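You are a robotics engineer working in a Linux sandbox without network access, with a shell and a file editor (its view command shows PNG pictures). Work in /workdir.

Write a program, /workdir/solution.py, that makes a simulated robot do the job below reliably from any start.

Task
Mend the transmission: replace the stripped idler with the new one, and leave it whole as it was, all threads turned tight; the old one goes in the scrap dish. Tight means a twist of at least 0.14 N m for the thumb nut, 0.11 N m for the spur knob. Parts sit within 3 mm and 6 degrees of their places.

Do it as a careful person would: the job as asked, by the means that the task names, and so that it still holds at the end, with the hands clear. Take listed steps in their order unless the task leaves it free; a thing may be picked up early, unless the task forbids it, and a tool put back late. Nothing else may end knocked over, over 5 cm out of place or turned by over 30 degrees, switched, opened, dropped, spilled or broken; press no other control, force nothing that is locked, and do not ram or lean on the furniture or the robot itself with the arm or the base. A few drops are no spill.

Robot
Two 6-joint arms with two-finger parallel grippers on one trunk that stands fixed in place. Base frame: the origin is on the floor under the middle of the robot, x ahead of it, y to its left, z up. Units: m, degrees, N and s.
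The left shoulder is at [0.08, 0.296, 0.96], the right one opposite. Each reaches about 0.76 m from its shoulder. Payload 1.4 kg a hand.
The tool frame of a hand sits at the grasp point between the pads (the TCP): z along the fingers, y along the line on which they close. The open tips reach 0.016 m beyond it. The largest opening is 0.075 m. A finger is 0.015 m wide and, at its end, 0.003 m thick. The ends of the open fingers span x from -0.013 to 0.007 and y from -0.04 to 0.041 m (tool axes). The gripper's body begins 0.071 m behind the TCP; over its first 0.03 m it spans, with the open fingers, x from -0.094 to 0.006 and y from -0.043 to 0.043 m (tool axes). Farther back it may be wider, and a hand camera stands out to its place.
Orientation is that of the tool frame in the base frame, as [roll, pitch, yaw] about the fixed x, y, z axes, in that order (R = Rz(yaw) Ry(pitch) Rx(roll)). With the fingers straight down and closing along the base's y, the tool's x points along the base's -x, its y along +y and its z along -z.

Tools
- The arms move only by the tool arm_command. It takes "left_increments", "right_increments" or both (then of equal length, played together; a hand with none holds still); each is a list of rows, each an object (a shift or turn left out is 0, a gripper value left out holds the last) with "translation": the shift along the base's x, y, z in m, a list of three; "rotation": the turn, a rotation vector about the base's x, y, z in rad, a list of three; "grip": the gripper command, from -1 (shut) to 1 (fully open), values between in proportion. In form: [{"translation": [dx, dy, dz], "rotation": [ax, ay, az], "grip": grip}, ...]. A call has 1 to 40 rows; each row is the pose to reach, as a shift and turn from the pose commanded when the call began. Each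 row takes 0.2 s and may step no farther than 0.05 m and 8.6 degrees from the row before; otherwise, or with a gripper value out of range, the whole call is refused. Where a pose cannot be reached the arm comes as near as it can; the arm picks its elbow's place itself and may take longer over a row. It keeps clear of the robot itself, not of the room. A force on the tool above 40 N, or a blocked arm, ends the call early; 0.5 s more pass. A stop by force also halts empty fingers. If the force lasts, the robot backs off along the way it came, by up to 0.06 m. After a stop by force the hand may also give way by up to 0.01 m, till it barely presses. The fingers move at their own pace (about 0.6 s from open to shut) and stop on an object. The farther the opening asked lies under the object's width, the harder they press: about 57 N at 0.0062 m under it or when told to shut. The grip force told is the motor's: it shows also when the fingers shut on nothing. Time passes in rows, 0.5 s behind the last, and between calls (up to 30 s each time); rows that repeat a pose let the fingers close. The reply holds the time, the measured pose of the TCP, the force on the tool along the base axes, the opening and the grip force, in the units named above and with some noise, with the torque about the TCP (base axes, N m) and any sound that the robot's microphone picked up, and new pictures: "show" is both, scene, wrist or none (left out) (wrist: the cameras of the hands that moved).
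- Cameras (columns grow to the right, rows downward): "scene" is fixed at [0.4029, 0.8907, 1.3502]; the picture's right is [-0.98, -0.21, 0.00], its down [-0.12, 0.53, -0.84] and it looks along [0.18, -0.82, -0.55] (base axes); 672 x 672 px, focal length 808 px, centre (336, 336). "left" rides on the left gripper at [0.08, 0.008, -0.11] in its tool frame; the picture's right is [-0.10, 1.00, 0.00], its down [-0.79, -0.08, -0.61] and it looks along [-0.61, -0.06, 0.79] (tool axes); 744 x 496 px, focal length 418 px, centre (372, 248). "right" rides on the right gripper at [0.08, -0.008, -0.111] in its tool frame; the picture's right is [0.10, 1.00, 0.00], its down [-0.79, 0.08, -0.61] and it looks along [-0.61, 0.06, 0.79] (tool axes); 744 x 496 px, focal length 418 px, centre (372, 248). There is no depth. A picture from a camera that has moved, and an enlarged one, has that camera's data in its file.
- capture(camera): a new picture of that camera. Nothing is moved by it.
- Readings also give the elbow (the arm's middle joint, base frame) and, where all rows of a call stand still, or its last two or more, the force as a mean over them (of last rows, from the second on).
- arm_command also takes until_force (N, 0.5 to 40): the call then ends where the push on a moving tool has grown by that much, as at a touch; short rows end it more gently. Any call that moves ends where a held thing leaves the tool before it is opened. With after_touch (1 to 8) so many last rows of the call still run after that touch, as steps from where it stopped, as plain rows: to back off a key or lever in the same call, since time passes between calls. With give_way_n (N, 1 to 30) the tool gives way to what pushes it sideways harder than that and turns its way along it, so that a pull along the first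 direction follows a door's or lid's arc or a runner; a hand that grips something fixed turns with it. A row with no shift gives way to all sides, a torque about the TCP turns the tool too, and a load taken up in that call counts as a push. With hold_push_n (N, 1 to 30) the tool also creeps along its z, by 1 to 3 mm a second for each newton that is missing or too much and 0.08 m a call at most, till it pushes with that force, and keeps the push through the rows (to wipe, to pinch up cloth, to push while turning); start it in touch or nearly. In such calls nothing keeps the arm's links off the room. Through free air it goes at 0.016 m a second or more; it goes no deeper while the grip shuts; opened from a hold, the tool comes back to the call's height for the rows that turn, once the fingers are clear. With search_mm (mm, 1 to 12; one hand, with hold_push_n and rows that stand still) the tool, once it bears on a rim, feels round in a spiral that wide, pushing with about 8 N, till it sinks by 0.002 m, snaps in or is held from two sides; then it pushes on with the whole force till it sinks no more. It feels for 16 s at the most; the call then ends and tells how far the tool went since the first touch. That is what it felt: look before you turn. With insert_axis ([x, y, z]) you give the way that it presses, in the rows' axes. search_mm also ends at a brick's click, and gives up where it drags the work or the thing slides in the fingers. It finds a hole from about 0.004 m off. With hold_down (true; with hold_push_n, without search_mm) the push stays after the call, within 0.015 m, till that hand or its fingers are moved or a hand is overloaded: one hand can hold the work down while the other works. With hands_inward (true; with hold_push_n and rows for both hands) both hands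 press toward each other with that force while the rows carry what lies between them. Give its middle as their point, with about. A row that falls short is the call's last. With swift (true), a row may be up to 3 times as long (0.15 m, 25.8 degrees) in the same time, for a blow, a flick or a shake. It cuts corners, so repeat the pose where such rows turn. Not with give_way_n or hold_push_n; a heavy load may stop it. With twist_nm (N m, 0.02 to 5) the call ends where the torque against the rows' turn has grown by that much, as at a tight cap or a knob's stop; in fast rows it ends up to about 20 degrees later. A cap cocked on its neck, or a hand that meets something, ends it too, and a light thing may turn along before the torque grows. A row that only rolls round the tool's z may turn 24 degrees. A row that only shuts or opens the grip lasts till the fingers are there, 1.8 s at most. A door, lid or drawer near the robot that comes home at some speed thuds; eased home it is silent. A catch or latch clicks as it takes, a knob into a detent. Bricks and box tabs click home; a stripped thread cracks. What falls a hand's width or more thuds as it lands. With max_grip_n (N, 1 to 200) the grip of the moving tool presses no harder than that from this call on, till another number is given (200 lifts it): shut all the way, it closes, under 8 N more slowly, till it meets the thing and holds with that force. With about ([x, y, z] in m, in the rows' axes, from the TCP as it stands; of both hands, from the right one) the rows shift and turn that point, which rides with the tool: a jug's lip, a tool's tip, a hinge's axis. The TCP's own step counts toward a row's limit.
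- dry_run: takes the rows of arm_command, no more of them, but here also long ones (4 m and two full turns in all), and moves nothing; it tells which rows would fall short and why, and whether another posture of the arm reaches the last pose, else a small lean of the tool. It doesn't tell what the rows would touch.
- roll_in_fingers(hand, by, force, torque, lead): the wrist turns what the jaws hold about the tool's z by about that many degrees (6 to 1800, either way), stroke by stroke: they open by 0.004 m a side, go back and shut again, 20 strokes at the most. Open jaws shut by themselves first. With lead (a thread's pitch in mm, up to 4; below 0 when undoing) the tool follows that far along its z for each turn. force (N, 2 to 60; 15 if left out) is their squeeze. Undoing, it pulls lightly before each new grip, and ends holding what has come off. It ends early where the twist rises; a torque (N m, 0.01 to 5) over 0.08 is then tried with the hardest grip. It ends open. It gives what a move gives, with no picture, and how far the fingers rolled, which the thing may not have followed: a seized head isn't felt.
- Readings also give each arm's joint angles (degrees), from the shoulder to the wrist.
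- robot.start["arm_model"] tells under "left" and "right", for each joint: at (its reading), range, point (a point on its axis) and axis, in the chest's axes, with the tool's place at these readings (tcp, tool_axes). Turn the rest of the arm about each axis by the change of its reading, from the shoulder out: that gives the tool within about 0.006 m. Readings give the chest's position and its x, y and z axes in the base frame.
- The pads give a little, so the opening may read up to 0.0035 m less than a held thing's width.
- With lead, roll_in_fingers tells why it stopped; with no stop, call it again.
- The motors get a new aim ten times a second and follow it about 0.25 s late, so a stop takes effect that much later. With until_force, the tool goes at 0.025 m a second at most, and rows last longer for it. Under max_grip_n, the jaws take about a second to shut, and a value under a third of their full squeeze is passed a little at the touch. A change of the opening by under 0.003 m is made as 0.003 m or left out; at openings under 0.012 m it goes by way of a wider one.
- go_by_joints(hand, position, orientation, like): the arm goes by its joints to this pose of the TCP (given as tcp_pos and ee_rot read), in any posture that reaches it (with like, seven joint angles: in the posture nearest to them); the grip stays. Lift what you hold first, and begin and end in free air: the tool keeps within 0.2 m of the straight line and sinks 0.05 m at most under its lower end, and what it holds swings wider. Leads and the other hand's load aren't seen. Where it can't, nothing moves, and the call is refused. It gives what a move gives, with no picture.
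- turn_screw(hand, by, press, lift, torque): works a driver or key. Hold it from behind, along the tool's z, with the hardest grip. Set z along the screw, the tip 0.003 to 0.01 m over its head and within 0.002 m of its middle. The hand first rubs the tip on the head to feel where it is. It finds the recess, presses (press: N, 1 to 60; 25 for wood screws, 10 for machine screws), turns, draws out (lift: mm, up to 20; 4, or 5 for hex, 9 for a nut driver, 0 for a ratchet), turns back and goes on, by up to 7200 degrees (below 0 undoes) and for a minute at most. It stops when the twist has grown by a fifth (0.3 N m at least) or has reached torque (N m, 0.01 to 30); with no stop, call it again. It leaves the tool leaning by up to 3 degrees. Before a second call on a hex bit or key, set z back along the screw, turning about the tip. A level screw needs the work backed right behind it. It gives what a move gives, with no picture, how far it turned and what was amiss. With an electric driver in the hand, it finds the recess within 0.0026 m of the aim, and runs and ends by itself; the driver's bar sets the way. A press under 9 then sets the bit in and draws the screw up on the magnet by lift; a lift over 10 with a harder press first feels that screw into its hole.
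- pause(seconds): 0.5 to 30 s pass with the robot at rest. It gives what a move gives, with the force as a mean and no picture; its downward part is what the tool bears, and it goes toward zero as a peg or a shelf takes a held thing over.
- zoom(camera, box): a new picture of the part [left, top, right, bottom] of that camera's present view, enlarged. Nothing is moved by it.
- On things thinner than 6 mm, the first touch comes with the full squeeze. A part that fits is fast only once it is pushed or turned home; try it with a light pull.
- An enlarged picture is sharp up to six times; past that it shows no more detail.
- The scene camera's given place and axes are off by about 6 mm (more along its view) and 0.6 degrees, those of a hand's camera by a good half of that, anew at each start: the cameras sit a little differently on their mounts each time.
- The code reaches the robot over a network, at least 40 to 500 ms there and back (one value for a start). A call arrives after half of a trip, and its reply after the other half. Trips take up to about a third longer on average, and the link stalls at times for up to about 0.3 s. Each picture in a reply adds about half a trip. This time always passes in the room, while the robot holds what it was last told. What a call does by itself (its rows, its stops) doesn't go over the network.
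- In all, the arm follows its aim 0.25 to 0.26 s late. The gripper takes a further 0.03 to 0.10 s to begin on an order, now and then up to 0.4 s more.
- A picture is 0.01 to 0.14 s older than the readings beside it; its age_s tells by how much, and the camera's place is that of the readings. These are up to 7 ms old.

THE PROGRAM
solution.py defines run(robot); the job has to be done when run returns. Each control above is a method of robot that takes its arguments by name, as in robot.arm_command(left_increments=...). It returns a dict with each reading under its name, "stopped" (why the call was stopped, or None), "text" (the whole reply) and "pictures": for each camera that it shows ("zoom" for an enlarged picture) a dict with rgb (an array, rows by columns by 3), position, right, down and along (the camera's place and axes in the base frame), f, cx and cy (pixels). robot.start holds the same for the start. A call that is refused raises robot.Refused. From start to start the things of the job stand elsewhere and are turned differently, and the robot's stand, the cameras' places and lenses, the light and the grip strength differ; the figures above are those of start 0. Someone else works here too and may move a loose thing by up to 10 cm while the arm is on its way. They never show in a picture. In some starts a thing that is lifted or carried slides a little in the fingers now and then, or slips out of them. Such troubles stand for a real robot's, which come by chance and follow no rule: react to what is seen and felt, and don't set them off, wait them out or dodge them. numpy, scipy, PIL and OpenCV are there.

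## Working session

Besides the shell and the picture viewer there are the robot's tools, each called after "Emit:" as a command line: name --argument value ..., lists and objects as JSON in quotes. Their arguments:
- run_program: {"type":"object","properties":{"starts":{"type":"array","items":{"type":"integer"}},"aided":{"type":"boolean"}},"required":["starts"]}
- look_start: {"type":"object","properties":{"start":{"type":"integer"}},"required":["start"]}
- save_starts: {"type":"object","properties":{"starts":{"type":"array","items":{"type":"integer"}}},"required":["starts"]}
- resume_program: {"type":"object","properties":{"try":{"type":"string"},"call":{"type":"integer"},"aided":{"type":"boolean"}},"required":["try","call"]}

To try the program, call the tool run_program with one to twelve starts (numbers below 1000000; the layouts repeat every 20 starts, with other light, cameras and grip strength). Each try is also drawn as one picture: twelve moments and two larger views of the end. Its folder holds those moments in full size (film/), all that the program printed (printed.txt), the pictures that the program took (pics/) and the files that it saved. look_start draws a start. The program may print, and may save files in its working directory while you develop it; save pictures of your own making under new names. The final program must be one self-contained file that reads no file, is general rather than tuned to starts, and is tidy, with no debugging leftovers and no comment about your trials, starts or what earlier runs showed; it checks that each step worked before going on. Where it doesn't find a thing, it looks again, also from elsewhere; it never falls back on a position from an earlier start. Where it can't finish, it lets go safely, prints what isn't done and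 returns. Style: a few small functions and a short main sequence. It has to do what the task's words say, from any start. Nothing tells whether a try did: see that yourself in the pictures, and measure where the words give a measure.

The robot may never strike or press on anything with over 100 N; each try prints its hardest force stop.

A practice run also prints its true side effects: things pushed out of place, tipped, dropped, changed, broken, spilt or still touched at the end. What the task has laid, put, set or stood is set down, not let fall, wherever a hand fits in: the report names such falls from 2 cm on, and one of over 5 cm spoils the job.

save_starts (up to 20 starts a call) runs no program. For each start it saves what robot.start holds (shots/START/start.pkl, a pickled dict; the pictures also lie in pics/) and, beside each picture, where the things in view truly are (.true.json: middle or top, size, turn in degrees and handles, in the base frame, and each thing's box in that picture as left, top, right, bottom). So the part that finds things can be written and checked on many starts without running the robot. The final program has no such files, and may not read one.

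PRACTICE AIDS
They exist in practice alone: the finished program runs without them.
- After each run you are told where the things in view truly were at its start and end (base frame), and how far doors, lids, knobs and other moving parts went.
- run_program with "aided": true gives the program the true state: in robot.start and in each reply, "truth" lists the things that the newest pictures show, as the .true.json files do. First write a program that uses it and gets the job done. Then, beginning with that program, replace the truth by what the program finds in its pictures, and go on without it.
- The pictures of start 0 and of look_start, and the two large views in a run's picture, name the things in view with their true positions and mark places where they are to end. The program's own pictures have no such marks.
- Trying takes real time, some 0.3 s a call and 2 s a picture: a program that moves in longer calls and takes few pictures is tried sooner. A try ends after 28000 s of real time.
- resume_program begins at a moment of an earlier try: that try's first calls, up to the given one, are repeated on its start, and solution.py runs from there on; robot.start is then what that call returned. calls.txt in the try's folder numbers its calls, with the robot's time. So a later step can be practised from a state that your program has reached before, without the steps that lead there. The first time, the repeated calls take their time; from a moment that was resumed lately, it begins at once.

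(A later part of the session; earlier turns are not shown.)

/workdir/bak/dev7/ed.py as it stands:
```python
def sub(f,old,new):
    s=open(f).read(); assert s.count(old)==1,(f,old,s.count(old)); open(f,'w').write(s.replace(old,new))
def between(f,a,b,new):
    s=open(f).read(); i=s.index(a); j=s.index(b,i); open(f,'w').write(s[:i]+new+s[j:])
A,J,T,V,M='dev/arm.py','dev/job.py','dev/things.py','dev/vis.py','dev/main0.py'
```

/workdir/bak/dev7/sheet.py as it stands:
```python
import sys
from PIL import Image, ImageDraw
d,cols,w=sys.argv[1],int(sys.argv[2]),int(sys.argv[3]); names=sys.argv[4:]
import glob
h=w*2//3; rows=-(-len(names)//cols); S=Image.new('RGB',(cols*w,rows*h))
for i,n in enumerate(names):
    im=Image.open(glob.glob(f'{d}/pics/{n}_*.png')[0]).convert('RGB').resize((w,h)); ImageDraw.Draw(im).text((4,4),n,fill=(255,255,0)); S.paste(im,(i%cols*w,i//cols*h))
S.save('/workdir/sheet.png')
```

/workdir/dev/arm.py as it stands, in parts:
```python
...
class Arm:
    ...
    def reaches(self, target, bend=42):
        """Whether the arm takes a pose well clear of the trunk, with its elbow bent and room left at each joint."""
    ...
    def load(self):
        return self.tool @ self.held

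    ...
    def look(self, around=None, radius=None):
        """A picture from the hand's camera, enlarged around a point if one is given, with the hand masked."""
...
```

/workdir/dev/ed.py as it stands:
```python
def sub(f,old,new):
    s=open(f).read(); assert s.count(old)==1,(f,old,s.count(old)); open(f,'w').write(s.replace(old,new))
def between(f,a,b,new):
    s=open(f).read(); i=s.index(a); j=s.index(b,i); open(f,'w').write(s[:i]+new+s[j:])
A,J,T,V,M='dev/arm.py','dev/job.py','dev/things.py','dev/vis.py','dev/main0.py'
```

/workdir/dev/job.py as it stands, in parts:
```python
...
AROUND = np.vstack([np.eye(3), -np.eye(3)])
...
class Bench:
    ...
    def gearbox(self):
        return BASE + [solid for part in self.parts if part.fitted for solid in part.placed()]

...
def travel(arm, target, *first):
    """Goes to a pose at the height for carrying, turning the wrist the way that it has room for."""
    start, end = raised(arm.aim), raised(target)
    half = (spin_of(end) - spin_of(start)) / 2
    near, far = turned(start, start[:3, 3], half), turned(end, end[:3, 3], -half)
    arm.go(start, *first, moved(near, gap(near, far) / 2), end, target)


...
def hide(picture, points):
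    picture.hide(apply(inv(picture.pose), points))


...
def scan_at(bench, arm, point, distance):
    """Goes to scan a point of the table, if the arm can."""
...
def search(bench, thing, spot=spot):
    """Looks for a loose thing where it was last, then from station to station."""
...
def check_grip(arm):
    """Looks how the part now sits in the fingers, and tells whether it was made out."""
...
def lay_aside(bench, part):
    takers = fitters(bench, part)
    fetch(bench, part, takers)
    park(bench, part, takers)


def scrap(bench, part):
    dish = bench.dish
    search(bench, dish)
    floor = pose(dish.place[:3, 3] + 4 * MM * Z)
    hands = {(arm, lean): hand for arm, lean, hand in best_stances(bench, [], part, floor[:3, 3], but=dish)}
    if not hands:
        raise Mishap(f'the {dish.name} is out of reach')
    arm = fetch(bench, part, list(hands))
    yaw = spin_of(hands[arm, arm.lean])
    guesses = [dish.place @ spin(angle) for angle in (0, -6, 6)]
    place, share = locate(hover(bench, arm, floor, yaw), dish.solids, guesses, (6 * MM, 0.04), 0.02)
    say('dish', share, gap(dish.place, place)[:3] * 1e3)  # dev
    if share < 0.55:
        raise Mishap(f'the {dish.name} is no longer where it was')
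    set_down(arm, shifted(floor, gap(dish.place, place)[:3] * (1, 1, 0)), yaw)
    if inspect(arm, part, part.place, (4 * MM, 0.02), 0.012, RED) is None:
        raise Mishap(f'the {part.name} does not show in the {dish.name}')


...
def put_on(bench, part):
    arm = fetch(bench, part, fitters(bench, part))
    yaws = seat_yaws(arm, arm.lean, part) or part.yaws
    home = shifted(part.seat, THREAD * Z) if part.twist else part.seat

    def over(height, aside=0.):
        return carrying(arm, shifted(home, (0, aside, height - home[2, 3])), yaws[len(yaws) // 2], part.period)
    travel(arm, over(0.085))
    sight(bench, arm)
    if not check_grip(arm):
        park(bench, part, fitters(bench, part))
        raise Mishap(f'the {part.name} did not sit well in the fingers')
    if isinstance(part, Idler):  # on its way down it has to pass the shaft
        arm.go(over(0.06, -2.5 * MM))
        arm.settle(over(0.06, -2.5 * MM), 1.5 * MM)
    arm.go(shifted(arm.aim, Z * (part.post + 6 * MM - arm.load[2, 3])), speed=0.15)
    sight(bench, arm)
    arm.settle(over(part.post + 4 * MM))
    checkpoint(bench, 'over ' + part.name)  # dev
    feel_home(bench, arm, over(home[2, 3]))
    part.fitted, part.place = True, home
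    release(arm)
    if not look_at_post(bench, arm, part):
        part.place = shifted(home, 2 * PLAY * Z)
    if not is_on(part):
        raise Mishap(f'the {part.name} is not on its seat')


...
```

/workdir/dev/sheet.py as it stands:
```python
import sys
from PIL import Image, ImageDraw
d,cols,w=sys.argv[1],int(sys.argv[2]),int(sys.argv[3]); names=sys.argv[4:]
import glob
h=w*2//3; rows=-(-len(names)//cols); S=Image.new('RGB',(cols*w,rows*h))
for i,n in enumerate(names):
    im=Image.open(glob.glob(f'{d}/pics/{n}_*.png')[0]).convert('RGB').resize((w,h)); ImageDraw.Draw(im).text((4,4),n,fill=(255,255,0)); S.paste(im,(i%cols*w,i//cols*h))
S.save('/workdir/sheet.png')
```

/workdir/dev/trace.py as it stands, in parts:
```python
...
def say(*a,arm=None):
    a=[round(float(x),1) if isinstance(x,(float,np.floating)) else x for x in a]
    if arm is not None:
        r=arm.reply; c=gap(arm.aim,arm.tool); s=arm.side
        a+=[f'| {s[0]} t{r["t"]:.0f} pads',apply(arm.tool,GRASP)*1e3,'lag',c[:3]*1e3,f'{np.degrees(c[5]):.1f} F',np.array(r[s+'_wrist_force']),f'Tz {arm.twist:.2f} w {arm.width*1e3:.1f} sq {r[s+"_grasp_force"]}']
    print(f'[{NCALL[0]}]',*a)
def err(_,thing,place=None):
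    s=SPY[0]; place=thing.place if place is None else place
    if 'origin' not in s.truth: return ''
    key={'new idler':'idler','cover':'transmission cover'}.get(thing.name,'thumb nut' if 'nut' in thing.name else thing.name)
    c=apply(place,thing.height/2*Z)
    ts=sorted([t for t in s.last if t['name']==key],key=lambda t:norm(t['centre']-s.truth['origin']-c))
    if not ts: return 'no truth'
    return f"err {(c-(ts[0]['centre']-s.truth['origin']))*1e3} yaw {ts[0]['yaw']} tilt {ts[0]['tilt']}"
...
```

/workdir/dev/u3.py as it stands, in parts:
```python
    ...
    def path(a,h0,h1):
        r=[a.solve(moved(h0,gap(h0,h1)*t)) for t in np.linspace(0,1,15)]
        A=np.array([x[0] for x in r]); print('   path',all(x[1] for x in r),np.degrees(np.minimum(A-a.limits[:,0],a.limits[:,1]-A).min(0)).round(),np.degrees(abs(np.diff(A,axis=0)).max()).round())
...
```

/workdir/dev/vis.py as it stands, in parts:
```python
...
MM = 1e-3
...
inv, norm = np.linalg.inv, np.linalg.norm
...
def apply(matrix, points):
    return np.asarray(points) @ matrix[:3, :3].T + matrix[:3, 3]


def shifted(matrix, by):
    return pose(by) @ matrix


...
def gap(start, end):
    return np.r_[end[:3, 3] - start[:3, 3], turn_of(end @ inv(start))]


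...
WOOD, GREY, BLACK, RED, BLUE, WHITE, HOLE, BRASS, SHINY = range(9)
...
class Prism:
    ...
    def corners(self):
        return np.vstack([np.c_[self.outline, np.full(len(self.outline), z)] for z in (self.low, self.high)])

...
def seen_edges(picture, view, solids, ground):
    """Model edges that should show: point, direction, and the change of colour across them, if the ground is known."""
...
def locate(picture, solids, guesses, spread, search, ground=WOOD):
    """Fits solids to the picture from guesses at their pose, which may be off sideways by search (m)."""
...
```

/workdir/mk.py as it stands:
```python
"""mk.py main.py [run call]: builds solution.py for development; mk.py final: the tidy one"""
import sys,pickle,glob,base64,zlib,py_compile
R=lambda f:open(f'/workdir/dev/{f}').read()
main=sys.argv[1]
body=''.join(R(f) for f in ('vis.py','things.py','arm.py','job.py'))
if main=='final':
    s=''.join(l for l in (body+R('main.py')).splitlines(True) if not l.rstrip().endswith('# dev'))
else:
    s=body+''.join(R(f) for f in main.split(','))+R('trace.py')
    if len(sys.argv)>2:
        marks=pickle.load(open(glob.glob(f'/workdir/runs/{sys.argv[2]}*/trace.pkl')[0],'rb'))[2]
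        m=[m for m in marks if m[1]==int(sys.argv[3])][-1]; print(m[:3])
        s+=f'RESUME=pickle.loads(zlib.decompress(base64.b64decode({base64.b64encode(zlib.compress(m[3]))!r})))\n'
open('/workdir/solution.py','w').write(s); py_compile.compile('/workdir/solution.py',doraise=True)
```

```bash
cd /workdir; awk '/== step 4/{exit} 1' runs/055_start145/log.txt | cut -c1-200; for d in runs/053_* runs/055_*; do echo -n "$d: "; awk '/== step 9/{f=1} /== step 10/{f=0} f' $d/log.txt | grep -E "in hand stripped|dish [01]" | tail -2 | sed -E 's/.*(err \[[^]]*\]|dish .*).*/\1/' | tr '\n' ' '; awk '/== step 9/{f=1} /== step 10/{f=0} f' $d/log.txt | grep -E "down stripped" | tail -1 | sed -E 's/.*\| (.).*/\1/'; done
```

```text
[0] == step 0
[3] #0 n35 f418 share 0.92 d [-1.3 -1.1  5.9] [-1.2 -3.  -1.6]
[3] == step 1
[5] #1 n35 f418 share 0.93 d [-6.5  5.2 -0.3] [ 0.3 -0.3  0.2]
[7] #2 n35 f418 share 0.93 d [-2.4 -0.2 -0.2] [ 0.1 -0.  -0.3]
[9] #3 n35 f418 share 0.89 d [ 0.1 -2.2  0.4] [-0.3  0.  -0.1]
[11] #4 n35 f418 share 0.82 d [-1.  -0.8 -0.1] [0.  0.3 0. ]
[14] #5 n35 f418 share 0.86 d [ 2.4 48.1 51.1] [ 4.2 -3.4  2. ]
[16] #6 n35 f418 share 0.90 d [ 1.9 -4.3 -5.2] [ 0.2 -0.3  0.6]
[18] #7 n35 f418 share 0.86 d [ 5.  -8.3 -1.6] [ 0.2 -0.2  0.2]
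[18] == step 2
[20] #8 n35 f418 share 0.80 d [-5.   1.2  1.2] [0.3 0.1 0.1]
[20] #9 n4 f418 share 0.74 d [2.4 0.9 3. ] [ 0.1 -0.   0. ]
[21] #10 n32 f2501 share 0.85 d [ 5.6  2.2 -5.1] [ 1.4  0.  -0. ]
[21] found new idler [  69.9 -130.4    0. ] 0.0 0.0 err [-0.1  1.6  0.5] yaw -153.0 tilt 0
[21] == step 3
[23] #11 n35 f418 share 0.87 d [-2.3  0.4  1.9] [0.5 0.1 0.3]
[23] #12 n1 f418 share 0.46 d [ 3.5 -7.2  1.4] [ 1.1  2.6 -0.3]
[25] #13 n35 f418 share 0.86 d [ 1.6 -0.2  1.2] [ 0.4 -0.2  0.2]
[25] #14 n1 f418 share 0.37 d [-0.3 -0.6 -0.2] [ 0.6  0.4 -0.7]
[27] #15 n35 f418 share 0.89 d [-3.4  5.9  1.8] [ 0.7  0.2 -0.3]
[29] #16 n35 f418 share 0.83 d [0.3 2.  2.4] [ 0.1 -0.  -0. ]
[31] #17 n35 f418 share 0.27 d [-6.4  1.8 -3.3] [ 0.1  0.4 -0. ]
[31] #18 n1 f418 share 0.56 d [ 4.5 -7.4  0.2] [ 0.1  0.4 -1.1]
[31] found scrap dish [  69.5 -350.9    0. ] 28.9 0.0 err [-10.5 -16.9   0.5] yaw -63.0 tilt 0
runs/053_start60: runs/053_start61: runs/053_start63: runs/053_start64: runs/053_start67: runs/053_start72: runs/053_start73: runs/053_start74: runs/055_start139: err [-0.  -1.4  3.2] dish 0.9 [ 2.2 -3.2 -0.4] l
runs/055_start140: err [ 1.3  2.1 -3.7] dish 1.0 [-5.9  9.5 -2. ] r
runs/055_start141: err [ 1.7 -1.2 -4.2] dish 1.0 [-7.7 13.5 -5.7] r
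runs/055_start142: err [ 1.3  1.1 -3. ] dish 0.9 [-2.3 10.1 -5.2] r
runs/055_start143: err [ 0.7 -0.3  0.9] dish 0.9 [ 2.1  0.2 -0.8] l
runs/055_start145: err [ 2.5 -8.6 -3.2] dish 0.9 [10.6  8.3 -5.6] r
```

```bash
cd /workdir; python3 - <<'E'
import sys; sys.path.insert(0,'dev')
from ed import *
sub(J,"""    travel(arm, over(0.085))
    sight(bench, arm)
    if not check_grip(arm):
""","""    beside = [hand for side in (-1, 1) if part.oblong and arm.reaches(hand := shifted(over(0.085), side * 0.07 * X))]
    for hand in (*beside[:1], over(0.085)):  # from right above, the cover hides the gearbox
        travel(arm, hand)
        sight(bench, arm)
    if not check_grip(arm):
""")
sub(J,"shifted(floor, gap(dish.place, place)[:3] * (1, 1, 0)), yaw)","shifted(floor, gap(dish.place, place)[:3]), yaw)")
open('dev/x18.py','w').write('''
def sight(bench, arm, _sight=sight):
    n = arm.lessons
    picture = _sight(bench, arm)
    if arm.part and arm.part.oblong:
        if n == arm.lessons:
            seen, share = locate(picture, bench.gearbox(), [np.eye(4)], (4 * MM, 0.015), 8 * MM)
            say('partial', share, len(seen_edges(picture, inv(picture.pose), bench.gearbox(), WOOD)), apply(seen, (0, 0, 0.056)) * 1e3 - (0, 0, 56))
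        say('load', arm.load[:3, 3] * 1e3, err(arm, arm.part, arm.load))
    return picture
def plan(bench, _plan=plan):
    return _plan(bench)[:12]
''')
E
python3 mk.py main.py,x18.py 055_start145 527
```

```text
('holding cover', 527, 11)
```

Emit:
resume_program --try "055_start145" --call 527 --aided true

```text
start 145: the program ran to its end; ended at 1135 s after 26 calls; force stops 0; side effects: none; picture: runs/056_start145/film.png
truly, at the start (base frame, m): idler middle [0.53, 0.12, 0.749], turned -153.0 degrees; transmission cover middle [0.46, 0.252, 0.775], turned -90.0 degrees; spur gear middle [0.46, 0.282, 0.796], turned -90.0 degrees; thumb nut middle [0.46, 0.322, 0.793], turned -90.0 degrees; thumb nut middle [0.46, 0.182, 0.793], turned -90.0 degrees; spur knob middle [0.46, 0.282, 0.81], turned -90.0 degrees; gear scrap top [0.54, -0.082, 0.744], turned -63.0 degrees; scrap dish middle [0.54, -0.082, 0.752], turned -63.0 degrees; leaflet middle [0.718, 0.314, 0.873], turned -81.0 degrees
truly, at the end (base frame, m): top gear middle [0.46, 0.282, 0.78], turned -90.0 degrees; transmission cover middle [0.46, 0.251, 0.775], turned -90.0 degrees; spur gear middle [0.356, 0.243, 0.747], turned -45.0 degrees; thumb nut middle [0.371, 0.346, 0.747], turned -1.0 degrees; thumb nut middle [0.31, 0.288, 0.747], turned -180.0 degrees; spur knob middle [0.356, 0.302, 0.747], turned 0.0 degrees; stripped idler middle [0.544, -0.084, 0.753], turned -41.0 degrees; gear scrap top [0.54, -0.082, 0.744], turned -62.0 degrees; leaflet middle [0.718, 0.314, 0.873], turned -81.0 degrees
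```

```bash
cd /workdir; cut -c1-200 runs/056_start145/log.txt; ls runs/056_start145/pics; python3 dev/sheet.py runs/056_start145 2 600 $(ls runs/056_start145/pics | grep left.png | cut -d_ -f1 | tail -4 | tr '\n' ' ')
```

```text
[527] == step 11
[527] == holding cover
[529] #0 n19 f418 share 0.99 d [-3.2 -3.9  0.5] [-0.1  0.2 -0.1]
[529] load [-67.2   5.1  85.7] err [ 0.7 -1.   0.2] yaw -90.0 tilt 1
[531] #1 n19 f418 share 0.00 d [-0. -0. -0.] [-0. -0. -0.]
[531] partial 0.0 13 [-0. -0. -0.]
[531] load [ 0.1 -0.2 86. ] err [1.  1.7 0.5] yaw -90.0 tilt 1
[532] #2 n3 f418 share 0.91 d [0.  0.6 0.2] [ 0.3 -0.7  0. ]
[532] in hand cover [ 0.2  0.7  0.2  0.3 -0.7  0. ] err [1.1 2.4 0.7] yaw -90.0 tilt 1
[534] #3 n19 f418 share 0.00 d [-0. -0.  0.] [ 0. -0. -0.]
[534] partial 0.0 18 [-0. -0.  0.]
[534] load [-0.3  1.  62.7] err [1.5 1.9 0.2] yaw -90.0 tilt 1
[536] == over cover
[537]   feel 0 0 [-0.4  0.4 55.8] [-0.4  0.4 55.8] 30.8 | l t1112 pads [-0.4 -0.8 68.6] lag [-2.2  0.3  0.5] -0.2 F [-1.   0.1 -0.3] Tz -0.01 w 54.5 sq 50.4
[538]   feel 1 0 [ 1.8  0.2 52. ] [ 1.8  0.2 52. ] 27.0 | l t1113 pads [ 1.7 -1.  64.9] lag [-0.3  0.4  1.2] 0.1 F [-0.5  0.2  0.6] Tz 0.00 w 54.5 sq 50.3
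[539]   feel 2 0 [ 0.7  0.3 47.7] [ 0.7  0.3 47.7] 22.7 | l t1114 pads [ 0.7 -0.9 60.5] lag [-0.3  0.6  0.7] -0.1 F [0.2 0.1 0. ] Tz 0.01 w 54.5 sq 50.1
[540]   feel 3 0 [ 0.6  0.6 43.4] [ 0.6  0.6 43.4] 18.4 | l t1116 pads [ 0.5 -0.6 56.2] lag [-0.1  1.1  0.7] 0.1 F [ 2.5 -0.5  0.1] Tz 0.02 w 54.5 sq 49.6
[541]   feel 4 0 [ 0.7  0.4 41.5] [ 0.7  0.4 41.5] 16.5 | l t1118 pads [ 0.6 -0.8 54.3] lag [0.4 1.2 3.1] 0.0 F [-0.6  0.4 -0.4] Tz -0.04 w 54.5 sq 50.4
[542]   feel 5 0 [ 0.3 -0.4 37.6] [ 0.3 -0.4 37.6] 12.6 | l t1119 pads [ 0.3 -1.7 50.4] lag [0.5 0.5 1.1] 0.0 F [-3.7  1.1 -0.6] Tz -0.03 w 54.5 sq 50.2
[543]   feel 6 0 [ 0.5  0.7 33.9] [ 0.5  0.7 33.9] 8.9 | l t1120 pads [ 0.4 -0.5 46.7] lag [0.8 1.4 1.3] 0.2 F [ 1.  -0.2  0.7] Tz 0.00 w 54.5 sq 50.3
[544]   feel 7 0 [ 0.6 -0.4 29.8] [ 0.6 -0.4 29.8] 4.8 | l t1122 pads [ 0.4 -1.6 42.6] lag [1.1 0.8 0.9] -0.1 F [-2.4  0.3 -0.9] Tz -0.04 w 54.5 sq 50.2
[545]   feel 8 0 [-0.2  0.  25.9] [-0.2  0.  25.9] 0.9 | l t1123 pads [-0.2 -1.2 38.7] lag [0.8 1.  1.1] 0.0 F [-2.9  0.7 -0.3] Tz 0.01 w 54.5 sq 50.0
[546]   feel 9 0 [ 0.6 -0.1 25.6] [ 0.6 -0.1 25.6] 0.6 | l t1125 pads [ 0.6 -1.3 38.5] lag [1.4 0.9 4.7] -0.1 F [1.5 0.2 2.3] Tz -0.03 w 54.5 sq 49.6
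[547]   feel 10 1 [ 0.  -0.2 24.8] [ 0.  -0.2 24.8] -0.2 | l t1126 pads [-0.1 -1.5 37.7] lag [1.2 0.7 0.2] -0.4 F [-3.  -0.6  4.6] Tz -0.02 w 54.5 sq 49.7
[551] #4 n22 f418 share 0.97 d [ 0.3 -0.1  0.7] [-0.2 -0.1 -0.1]
   truth transmission cover [ 0. -1. 35.] -90.0 0;
[552] #5 n3 f436 share 0.84 d [-0.  -0.7  0.2] [ 0.   0.1 -0.2]
[552] height cover 0.8 [-0.  -0.7  0.2]
586_left.json
586_left.png
588_left.json
588_left.png
589_zoom.json
589_zoom.png
591_left.json
591_left.png
609_left.json
609_left.png
610_zoom.json
610_zoom.png
```

View /workdir/sheet.png

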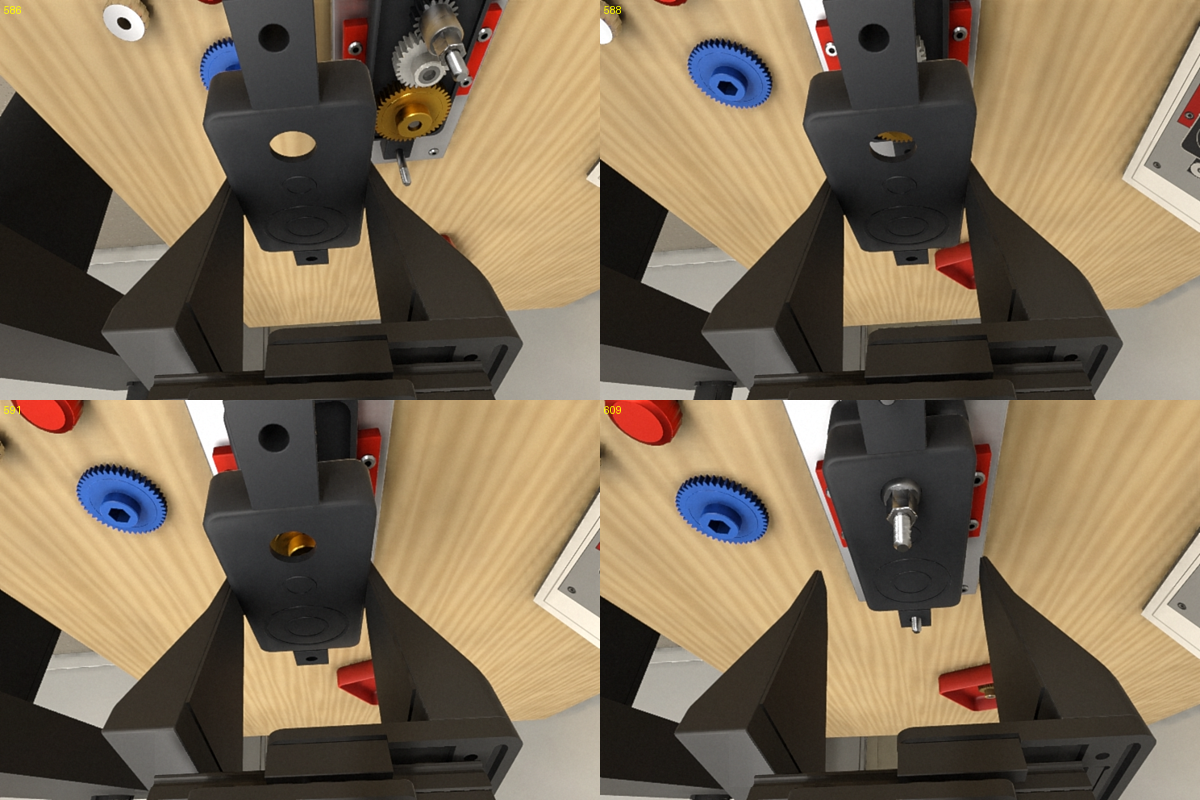

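```bash
cd /workdir; python3 - <<'E'
import sys; sys.path.insert(0,'dev')
from ed import *
open('dev/x18.py','w').write('''
def sight(bench, arm, _sight=sight):
    n = arm.lessons
    picture = _sight(bench, arm)
    if arm.part and arm.part.oblong and norm(arm.load[:2, 3]) < 0.09:
        if n == arm.lessons:
            p = arm.look()
            for solid in arm.part.solids:
                hide(p, apply(arm.load, [corner + side for corner in solid.corners() for side in AROUND * 2.5 * MM]))
            seen, share = locate(p, bench.gearbox(), [np.eye(4)], (4 * MM, 0.015), 8 * MM)
            say('partial', round(share * 100), len(seen_edges(p, inv(p.pose), bench.gearbox(), WOOD)), apply(seen, arm.load[:3, 3]) * 1e3 - arm.load[:3, 3] * 1e3)
        say('load', arm.load[:3, 3] * 1e3, err(arm, arm.part, arm.load))
    return picture
RNG = np.random.default_rng(1)
def again(bench, part):
    if part.fitted: lay_aside(bench, part)
    scan_at(bench, bench.left, (RNG.uniform(-0.1, 0.05), RNG.uniform(0.1, 0.25), 0), 0.33)
def plan(bench, _plan=plan):
    p = _plan(bench); cover = bench.parts[4]
    return p[:9] + [('again', again, cover), p[11]] * 5
''')
E
python3 mk.py main.py,x18.py
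```

```text
(no output)
```

Emit:
run_program --starts '[139,140,141,142,143,145]' --aided true

```text
start 139: the program ran to its end; ended at 967 s after 604 calls; force stops 0; side effects: none; picture: runs/057_start139/film.png
truly, at the start (base frame, m): idler middle [0.495, 0.158, 0.749], turned -149.0 degrees; transmission cover middle [0.36, 0.152, 0.775], turned -90.0 degrees; spur gear middle [0.36, 0.182, 0.796], turned -90.0 degrees; thumb nut middle [0.36, 0.222, 0.793], turned -90.0 degrees; thumb nut middle [0.36, 0.082, 0.793], turned -90.0 degrees; spur knob middle [0.36, 0.182, 0.81], turned -90.0 degrees; gear scrap top [0.337, -0.056, 0.744], turned 111.0 degrees; scrap dish middle [0.337, -0.056, 0.752], turned 111.0 degrees; leaflet middle [0.642, 0.23, 0.873], turned -94.0 degrees
truly, at the end (base frame, m): top gear middle [0.36, 0.182, 0.78], turned -91.0 degrees; idler middle [0.495, 0.158, 0.749], turned -149.0 degrees; transmission cover middle [0.36, 0.152, 0.775], turned -90.0 degrees; spur gear middle [0.254, 0.141, 0.747], turned -105.0 degrees; thumb nut middle [0.271, 0.247, 0.747], turned -62.0 degrees; thumb nut middle [0.256, 0.294, 0.747], turned 151.0 degrees; spur knob middle [0.256, 0.202, 0.747], turned 150.0 degrees; gear scrap top [0.337, -0.056, 0.744], turned 111.0 degrees; leaflet middle [0.642, 0.23, 0.873], turned -94.0 degrees

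start 140: the program ran to its end; ended at 1340 s after 884 calls; force stops 0; side effects: none; picture: runs/057_start140/film.png
truly, at the start (base frame, m): idler middle [0.559, 0.036, 0.749], turned 127.0 degrees; transmission cover middle [0.56, 0.202, 0.775], turned -90.0 degrees; spur gear middle [0.56, 0.232, 0.796], turned -90.0 degrees; thumb nut middle [0.56, 0.272, 0.793], turned -90.0 degrees; thumb nut middle [0.56, 0.132, 0.793], turned -90.0 degrees; spur knob middle [0.56, 0.232, 0.81], turned -90.0 degrees; gear scrap top [0.528, -0.086, 0.744], turned -138.0 degrees; scrap dish middle [0.528, -0.086, 0.752], turned -138.0 degrees
truly, at the end (base frame, m): top gear middle [0.56, 0.232, 0.78], turned -91.0 degrees; idler middle [0.559, 0.036, 0.749], turned 127.0 degrees; transmission cover middle [0.561, 0.202, 0.775], turned -90.0 degrees; spur gear middle [0.456, 0.315, 0.747], turned -30.0 degrees; thumb nut middle [0.47, 0.208, 0.747], turned -30.0 degrees; thumb nut middle [0.412, 0.237, 0.747], turned -50.0 degrees; spur knob middle [0.455, 0.252, 0.747], turned -15.0 degrees; gear scrap top [0.528, -0.086, 0.744], turned -138.0 degrees
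is not in the fingers 
[856] text: left hand out of reach, approached as far as the arm can: row 1 (row 1: the arm can't ta
[856] MISHAP the left arm fell short 
[860] text: left hand out of reach, approached as far as the arm can: row 1 (row 1: joint 4 at its e
[860] MISHAP the left arm fell short 
[864] text: left hand out of reach, approached as far as the arm can: row 3 (row 3: joint 4 at its e
[864] MISHAP the left arm fell short 
[868] text: left hand out of reach, approached as far as the arm can: row 4 (row 4: joint 4 at its e
[868] MISHAP the left arm fell short 
[873] MISHAP the seat of the cover is out of reach 
[878] MISHAP the seat of the cover is out of reach 
FAILED at step 18

start 141: the program ran to its end; ended at 928 s after 573 calls; force stops 0; side effects: none; picture: runs/057_start141/film.png
truly, at the start (base frame, m): idler middle [0.286, 0.04, 0.749], turned -134.0 degrees; transmission cover middle [0.41, 0.102, 0.775], turned -90.0 degrees; spur gear middle [0.41, 0.132, 0.796], turned -90.0 degrees; thumb nut middle [0.41, 0.172, 0.793], turned -90.0 degrees; thumb nut middle [0.41, 0.032, 0.793], turned -90.0 degrees; spur knob middle [0.41, 0.132, 0.81], turned -90.0 degrees; gear scrap top [0.442, -0.207, 0.744], turned -76.0 degrees; scrap dish middle [0.442, -0.207, 0.752], turned -76.0 degrees
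truly, at the end (base frame, m): top gear middle [0.41, 0.132, 0.78], turned -90.0 degrees; idler middle [0.286, 0.04, 0.749], turned -134.0 degrees; transmission cover middle [0.41, 0.101, 0.775], turned -90.0 degrees; spur gear middle [0.304, 0.208, 0.747], turned -45.0 degrees; thumb nut middle [0.321, 0.109, 0.747], turned -33.0 degrees; thumb nut middle [0.261, 0.139, 0.747], turned 166.0 degrees; spur knob middle [0.306, 0.152, 0.747], turned -150.0 degrees; gear scrap top [0.442, -0.207, 0.744], turned -76.0 degrees; scrap dish middle [0.442, -0.207, 0.752], turned -76.0 degrees

start 142: the program ran to its end; ended at 1159 s after 604 calls; force stops 0; side effects: none; picture: runs/057_start142/film.png
truly, at the start (base frame, m): idler middle [0.333, -0.038, 0.749], turned -23.0 degrees; transmission cover middle [0.51, 0.102, 0.775], turned -90.0 degrees; spur gear middle [0.51, 0.132, 0.796], turned -90.0 degrees; thumb nut middle [0.51, 0.172, 0.793], turned -90.0 degrees; thumb nut middle [0.51, 0.032, 0.793], turned -90.0 degrees; spur knob middle [0.51, 0.132, 0.81], turned -90.0 degrees; gear scrap top [0.525, -0.21, 0.744], turned -91.0 degrees; scrap dish middle [0.525, -0.21, 0.752], turned -91.0 degrees
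truly, at the end (base frame, m): top gear middle [0.51, 0.132, 0.78], turned -90.0 degrees; idler middle [0.333, -0.038, 0.749], turned -23.0 degrees; transmission cover middle [0.51, 0.101, 0.775], turned -90.0 degrees; spur gear middle [0.407, 0.091, 0.747], turned -45.0 degrees; thumb nut middle [0.422, 0.197, 0.747], turned -16.0 degrees; thumb nut middle [0.358, 0.149, 0.747], turned -121.0 degrees; spur knob middle [0.408, 0.151, 0.747], turned -15.0 degrees; gear scrap top [0.525, -0.21, 0.744], turned -91.0 degrees; scrap dish middle [0.525, -0.21, 0.752], turned -91.0 degrees

start 143: the program ran to its end; ended at 1270 s after 686 calls; force stops 1, the hardest at 40 N; side effects: none; picture: runs/057_start143/film.png
truly, at the start (base frame, m): idler middle [0.337, 0.302, 0.749], turned -113.0 degrees; transmission cover middle [0.51, 0.202, 0.775], turned -90.0 degrees; spur gear middle [0.51, 0.232, 0.796], turned -90.0 degrees; thumb nut middle [0.51, 0.272, 0.793], turned -90.0 degrees; thumb nut middle [0.51, 0.132, 0.793], turned -90.0 degrees; spur knob middle [0.51, 0.232, 0.81], turned -90.0 degrees; gear scrap top [0.498, -0.032, 0.744], turned 52.0 degrees; scrap dish middle [0.498, -0.032, 0.752], turned 52.0 degrees
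truly, at the end (base frame, m): top gear middle [0.51, 0.232, 0.78], turned -90.0 degrees; idler middle [0.337, 0.302, 0.749], turned -113.0 degrees; transmission cover middle [0.51, 0.201, 0.775], turned -90.0 degrees; spur gear middle [0.406, 0.194, 0.747], turned -47.0 degrees; thumb nut middle [0.424, 0.298, 0.747], turned -1.0 degrees; spur knob middle [0.407, 0.253, 0.747], turned -1.0 degrees; gear scrap top [0.498, -0.032, 0.744], turned 52.0 degrees
[360] MISHAP the left arm stopped in row 5 (left hand): the held thing left the tool; the commanded 
[411] MISHAP the left arm stopped in row 2 (left hand): the force on the tool passed its limit at 40

start 145: the program ran to its end; ended at 1181 s after 625 calls; force stops 0; side effects: none; picture: runs/057_start145/film.png
truly, at the start (base frame, m): idler middle [0.53, 0.12, 0.749], turned -153.0 degrees; transmission cover middle [0.46, 0.252, 0.775], turned -90.0 degrees; spur gear middle [0.46, 0.282, 0.796], turned -90.0 degrees; thumb nut middle [0.46, 0.322, 0.793], turned -90.0 degrees; thumb nut middle [0.46, 0.182, 0.793], turned -90.0 degrees; spur knob middle [0.46, 0.282, 0.81], turned -90.0 degrees; gear scrap top [0.54, -0.082, 0.744], turned -63.0 degrees; scrap dish middle [0.54, -0.082, 0.752], turned -63.0 degrees; leaflet middle [0.718, 0.314, 0.873], turned -81.0 degrees
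truly, at the end (base frame, m): top gear middle [0.46, 0.282, 0.78], turned -91.0 degrees; idler middle [0.53, 0.12, 0.749], turned -153.0 degrees; transmission cover middle [0.459, 0.251, 0.775], turned -90.0 degrees; spur gear middle [0.355, 0.235, 0.747], turned -46.0 degrees; thumb nut middle [0.372, 0.348, 0.747], turned 0.0 degrees; thumb nut middle [0.31, 0.289, 0.747], turned -180.0 degrees; spur knob middle [0.357, 0.303, 0.747], turned -1.0 degrees; gear scrap top [0.54, -0.082, 0.744], turned -63.0 degrees
```

```bash
cd /workdir; python3 - <<'E'
import re,glob
for d in sorted(glob.glob('runs/057_*')):
    print(d); L=open(d+'/log.txt').read().split('\n'); row=''; n=0; on=False
    for l in L:
        if '== holding cover' in l: row=''; n=0
        m=re.search(r'load \[(.*?)\] err \[(.*?)\]',l)
        if m: row+=' e[%s]'%' '.join(m[2].split()[:2])
        m=re.search(r'partial (\d+) (\d+) \[(.*?)\]',l)
        if m: row+=' p%s/%s[%s]'%(m[1],m[2],' '.join(m[3].split()[:2]))
        m=re.search(r'in hand cover \[(.*?)\]',l)
        if m: row+=' h[%s]'%' '.join(m[1].split()[:2])
        if ' feel ' in l: n+=1
        if ('height cover' in l or 'MISHAP' in l) and n: print('  ',row,'feels',n, 'MISHAP' in l); n=0
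E
awk '/== step 18/{f=1} f' runs/057_start140/log.txt | grep -v " feel " | cut -c1-250 | head -70
```

```text
runs/057_start139
    e[-0. -0.7] p98/59[1.3 1.4] e[1.3 1.7] h[0.2 -0.1] p97/59[0.9 1.1] e[0.6 0.8] feels 12 False
    e[-0.3 -0.4] p100/55[1.6 1.1] e[1.2 0.3] h[0.4 0.4] p98/55[1. 1.] e[0.7 0.2] feels 11 False
    e[0.1 -0.7] p100/58[1.6 0.6] e[1. 0.4] h[0.2 0.2] p98/55[1. 0.9] e[0.5 0.6] feels 12 False
    e[1.4 -1.] p94/55[2.1 -1.6] e[2. 0.1] h[0.2 0.2] p98/51[1.9 0.4] e[2. 0.5] feels 14 False
    e[0.8 -0.5] p100/54[1.7 0.8] e[1.2 1.6] h[0.3 -0.2] p97/56[0.7 0.3] e[1.1 0.] feels 14 False
runs/057_start140
    e[1.7 -3.1] p100/49[-5.5 0.] e[-2.2 -0.4] h[0.3 0.1] p100/64[1.4 -0.6] e[2. -0.6] feels 8 False
    e[1.9 -2.9] p25/47[-6.5 0.3] e[-8.6 -0.5] h[0.2 0.4] p100/53[1.6 0.] e[2.3 -1.7] feels 8 False
    e[1.4 -3.1] p64/44[-6.2 0.] e[-3.4 -2.1] h[-0. 1.1] p100/48[2. 0.] e[1.8 -1.5] feels 36 True
    p94/154[9.5 -3.5] e[8.7 -4.2] p6/48[0.4 0.2] e[-15.9 -0.7] h[-0. 0.1] p98/44[1.8 0.] e[2.1 -1.5] feels 8 False
    e[1.3 -1.8] p100/44[-5.3 0.] e[-3. 1.2] h[0.1 0.1] p100/66[1.8 1.3] e[2.1 0.8] feels 8 False
runs/057_start141
    e[0.5 -0.1] p100/53[1.4 0.8] e[1. 1.4] h[0.2 0.] p98/51[2.2 1.4] e[2.4 1.7] feels 10 False
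    e[0.5 -0.6] p98/46[2.2 1.6] e[1.9 1.4] h[0.1 0.3] p96/52[1.8 0.8] e[2.2 1.1] feels 11 False
    e[0.7 0.9] p98/44[1.4 1.5] e[1.9 2.4] h[0.1 -0.8] p98/42[1.1 1.] e[1.3 1.2] feels 10 False
    e[0.1 -0.6] p100/40[0.5 -0.] e[0.7 -1.1] h[0.1 -0.1] p98/55[0.9 -0.] e[1.3 -0.3] feels 10 False
    e[0. -0.8] p100/45[1.8 0.8] e[1.4 0.6] h[0.2 0.1] p96/53[1.8 1.3] e[1.8 1.3] feels 11 False
runs/057_start142
    e[1.3 -1.7] p100/42[1.8 0.] e[1.4 0.6] h[0.1 0.2] p98/53[1.4 1.] e[1.2 0.9] feels 8 False
    e[1. -1.3] p100/41[1.6 -0.] e[1.9 1.6] h[0.1 0.1] p98/49[1.1 1.5] e[1.6 1.3] feels 9 False
    e[1.6 -0.9] p100/36[1.4 -0.1] e[1.8 2.] h[0.1 -0.] p98/51[1.2 1.7] e[1.1 1.8] feels 7 False
    e[0.2 -1.1] p97/46[2. -0.3] e[2.2 2.1] h[0.1 0.3] p98/55[1.4 2.] e[1.1 2.2] feels 20 False
    e[0.9 -0.5] p100/35[2.2 0.] e[2.7 2.3] h[0.1 0.2] p98/52[1.9 2.5] e[1.9 2.5] feels 5 False
runs/057_start143
    e[2.4 -3.2] p97/68[2.2 0.4] e[2.8 -1.2] h[0.2 0.4] p97/69[1.5 0.2] e[1.7 -0.7] feels 15 True
    e[0.8 -1.] p90/54[1.4 2.6] e[1.6 1.4] h[-0. 0.2] p97/70[0.9 1.2] e[1.4 1.] feels 10 False
    e[2.3 -3.5] p95/59[2.1 -0.1] e[1.9 -2.1] h[0.1 0.8] p98/64[1.4 -0.5] e[1.1 -1.] feels 9 False
    e[1.5 -1.5] p98/64[1.4 0.] e[1.4 -0.7] h[0.1 0.6] p99/77[0.8 -0.2] e[1.1 -0.2] feels 11 False
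    e[1.4 -0.4] p97/57[1.3 2.2] e[1.8 2.3] h[0.1 -0.1] p99/68[0.8 1.4] e[1.1 1.1] feels 15 False
    e[1.9 -1.2] p97/70[1.4 2.4] e[2. 1.7] h[0.1 0.3] p96/70[0.9 2.1] e[1.8 2.1] feels 10 False
runs/057_start145
    e[-0. -0.6] p98/60[1.4 1.4] e[1.6 0.6] h[0.3 0.3] p98/59[1.2 1.2] e[1.3 0.9] feels 11 False
    e[0.5 -0.4] p95/63[1.7 0.7] e[1.3 0.8] h[0.2 0.2] p96/54[1.5 0.4] e[1.9 1.] feels 12 False
    e[0.8 -0.5] p98/60[1.1 1.9] e[1.1 1.5] h[0.2 0.2] p98/62[1. 1.5] e[1.1 2.] feels 13 False
    e[0.7 -1.3] p96/59[1.2 0.4] e[0.7 -1.] h[0.2 1.] p97/58[1.2 1.1] e[0.9 0.8] feels 12 False
    e[0.5 -0.2] p96/51[1.2 -0.2] e[1.8 2.1] h[0.2 0.1] p97/60[1.1 1.7] e[1.2 1.9] feels 8 False
[843] == step 18
[843] turn over cover left 90.0 -10 -10
[845] #172 n3 f418 share 0.92 d [-4.8  0.9 -4.6] [-0.1  1.2  0.3]
[845] close up [-4.9 -4.1 30.6] 1.2 109.0 err [-4.9  0.9 -4.2] yaw -90.0 tilt 0
[852] body grip | l t1315 pads [-12.1  -3.3  41.8] lag [-6.7  1.3  2.6] -0.0 F [-10.5   1.4   1.5] Tz 0.03 w 3.2 sq 57.0
Trouble: the cover is not in the fingers
[853] MISHAP the cover is not in the fingers | l t1317 pads [-15.5  -3.2  40.9] lag [ -9.2   1.3 -89.2] 0.5 F [ -1.3  -0.6 -25.8] Tz -0.06 w 3.2 sq 57.0
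   truth top gear [ 0. 30. 40.] -91.0 0; idler [  -1. -166.    9.] 127.0 0; transmission cover [-1.  0. 35.] -90.0 0; spur gear [-104.  113.    7.] -30.0 0; thumb nut [-90.   6.   7.] -30.0 0; thumb nut [-148.   35.    7.] -50.0 0; spur knob [-105.  
[856] text: left hand out of reach, approached as far as the arm can: row 1 (row 1: the arm can't take that pose from this posture; short by 0.0 m and 5.0 degrees)
Trouble: the left arm fell short
[856] MISHAP the left arm fell short | l t1320 pads [-9.6 -3.5 43.9] lag [0. 0. 0.] -0.0 F [-2.7  0.4  0.8] Tz 0.06 w 20.1 sq 0.0
   truth top gear [ 0. 30. 40.] -91.0 0; idler [  -1. -166.    9.] 127.0 0; transmission cover [ 0.  0. 35.] -90.0 0; spur gear [-104.  113.    7.] -30.0 0; thumb nut [-90.   6.   7.] -30.0 0; thumb nut [-148.   35.    7.] -50.0 0; spur knob [-105.  
[860] text: left hand out of reach, approached as far as the arm can: row 1 (row 1: joint 4 at its end (1 is at the shoulder); short by 0.058 m and 0.0 degrees)
Trouble: the left arm fell short
[860] MISHAP the left arm fell short | l t1322 pads [-16.   -3.5  69.5] lag [0. 0. 0.] 0.0 F [8. 0. 0.] Tz -0.01 w 32.1 sq 0.0
   truth top gear [ 0. 30. 40.] -91.0 0; idler [  -1. -166.    9.] 127.0 0; transmission cover [ 1.  0. 35.] -90.0 0; spur gear [-104.  113.    7.] -30.0 0; thumb nut [-90.   6.   7.] -30.0 0; thumb nut [-148.   35.    7.] -50.0 0; spur knob [-105.  
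[864] text: left hand out of reach, approached as far as the arm can: row 3 (row 3: joint 4 at its end (1 is at the shoulder); short by 0.007 m and 0.0 degrees)
Trouble: the left arm fell short
[864] MISHAP the left arm fell short | l t1325 pads [-12.5  -3.7  85.7] lag [0. 0. 0.] -0.0 F [-7.8  0.4 -0.8] Tz -0.05 w 44.1 sq 0.1
   truth top gear [ 0. 30. 40.] -91.0 0; idler [  -1. -166.    9.] 127.0 0; transmission cover [ 1.  0. 35.] -90.0 0; spur gear [-104.  113.    7.] -30.0 0; thumb nut [-90.   6.   7.] -30.0 0; thumb nut [-148.   35.    7.] -50.0 0; spur knob [-105.  
[868] text: left hand out of reach, approached as far as the arm can: row 4 (row 4: joint 4 at its end (1 is at the shoulder); short by 0.006 m and 0.0 degrees)
Trouble: the left arm fell short
[868] MISHAP the left arm fell short | l t1327 pads [-14.1  -3.7  96.2] lag [0. 0. 0.] 0.0 F [-0.8 -0.4 -0.7] Tz 0.00 w 56.1 sq 0.1
   truth top gear [ 0. 30. 40.] -91.0 0; idler [  -1. -166.    9.] 127.0 0; transmission cover [ 1.  0. 35.] -90.0 0; spur gear [-104.  113.    7.] -30.0 0; thumb nut [-90.   6.   7.] -30.0 0; thumb nut [-148.   35.    7.] -50.0 0; spur knob [-105.  
[873] == recovered
Trouble: the seat of the cover is out of reach
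[873] MISHAP the seat of the cover is out of reach | l t1331 pads [-15.9  -3.8 103.4] lag [-1.8 -0.1 -1.6] -0.1 F [-3.  -0.5 -1. ] Tz 0.00 w 68.1 sq 0.0
   truth top gear [ 0. 30. 40.] -91.0 0; idler [  -1. -166.    9.] 127.0 0; transmission cover [ 1.  0. 35.] -90.0 0; spur gear [-104.  113.    7.] -30.0 0; thumb nut [-90.   6.   7.] -30.0 0; thumb nut [-148.   35.    7.] -50.0 0; spur knob [-105.  
[878] == recovered
Trouble: the seat of the cover is out of reach
[878] MISHAP the seat of the cover is out of reach | l t1333 pads [-15.5  -3.4 104. ] lag [-1.4  0.3 -1. ] -0.1 F [-1.2 -0.1  0.1] Tz 0.00 w 75.0 sq 0.1
   truth top gear [ 0. 30. 40.] -91.0 0; idler [  -1. -166.    9.] 127.0 0; transmission cover [ 1.  0. 35.] -90.0 0; spur gear [-104.  113.    7.] -30.0 0; thumb nut [-90.   6.   7.] -30.0 0; thumb nut [-148.   35.    7.] -50.0 0; spur knob [-105.  
Not done: fit the cover
FAILED at step 18
```

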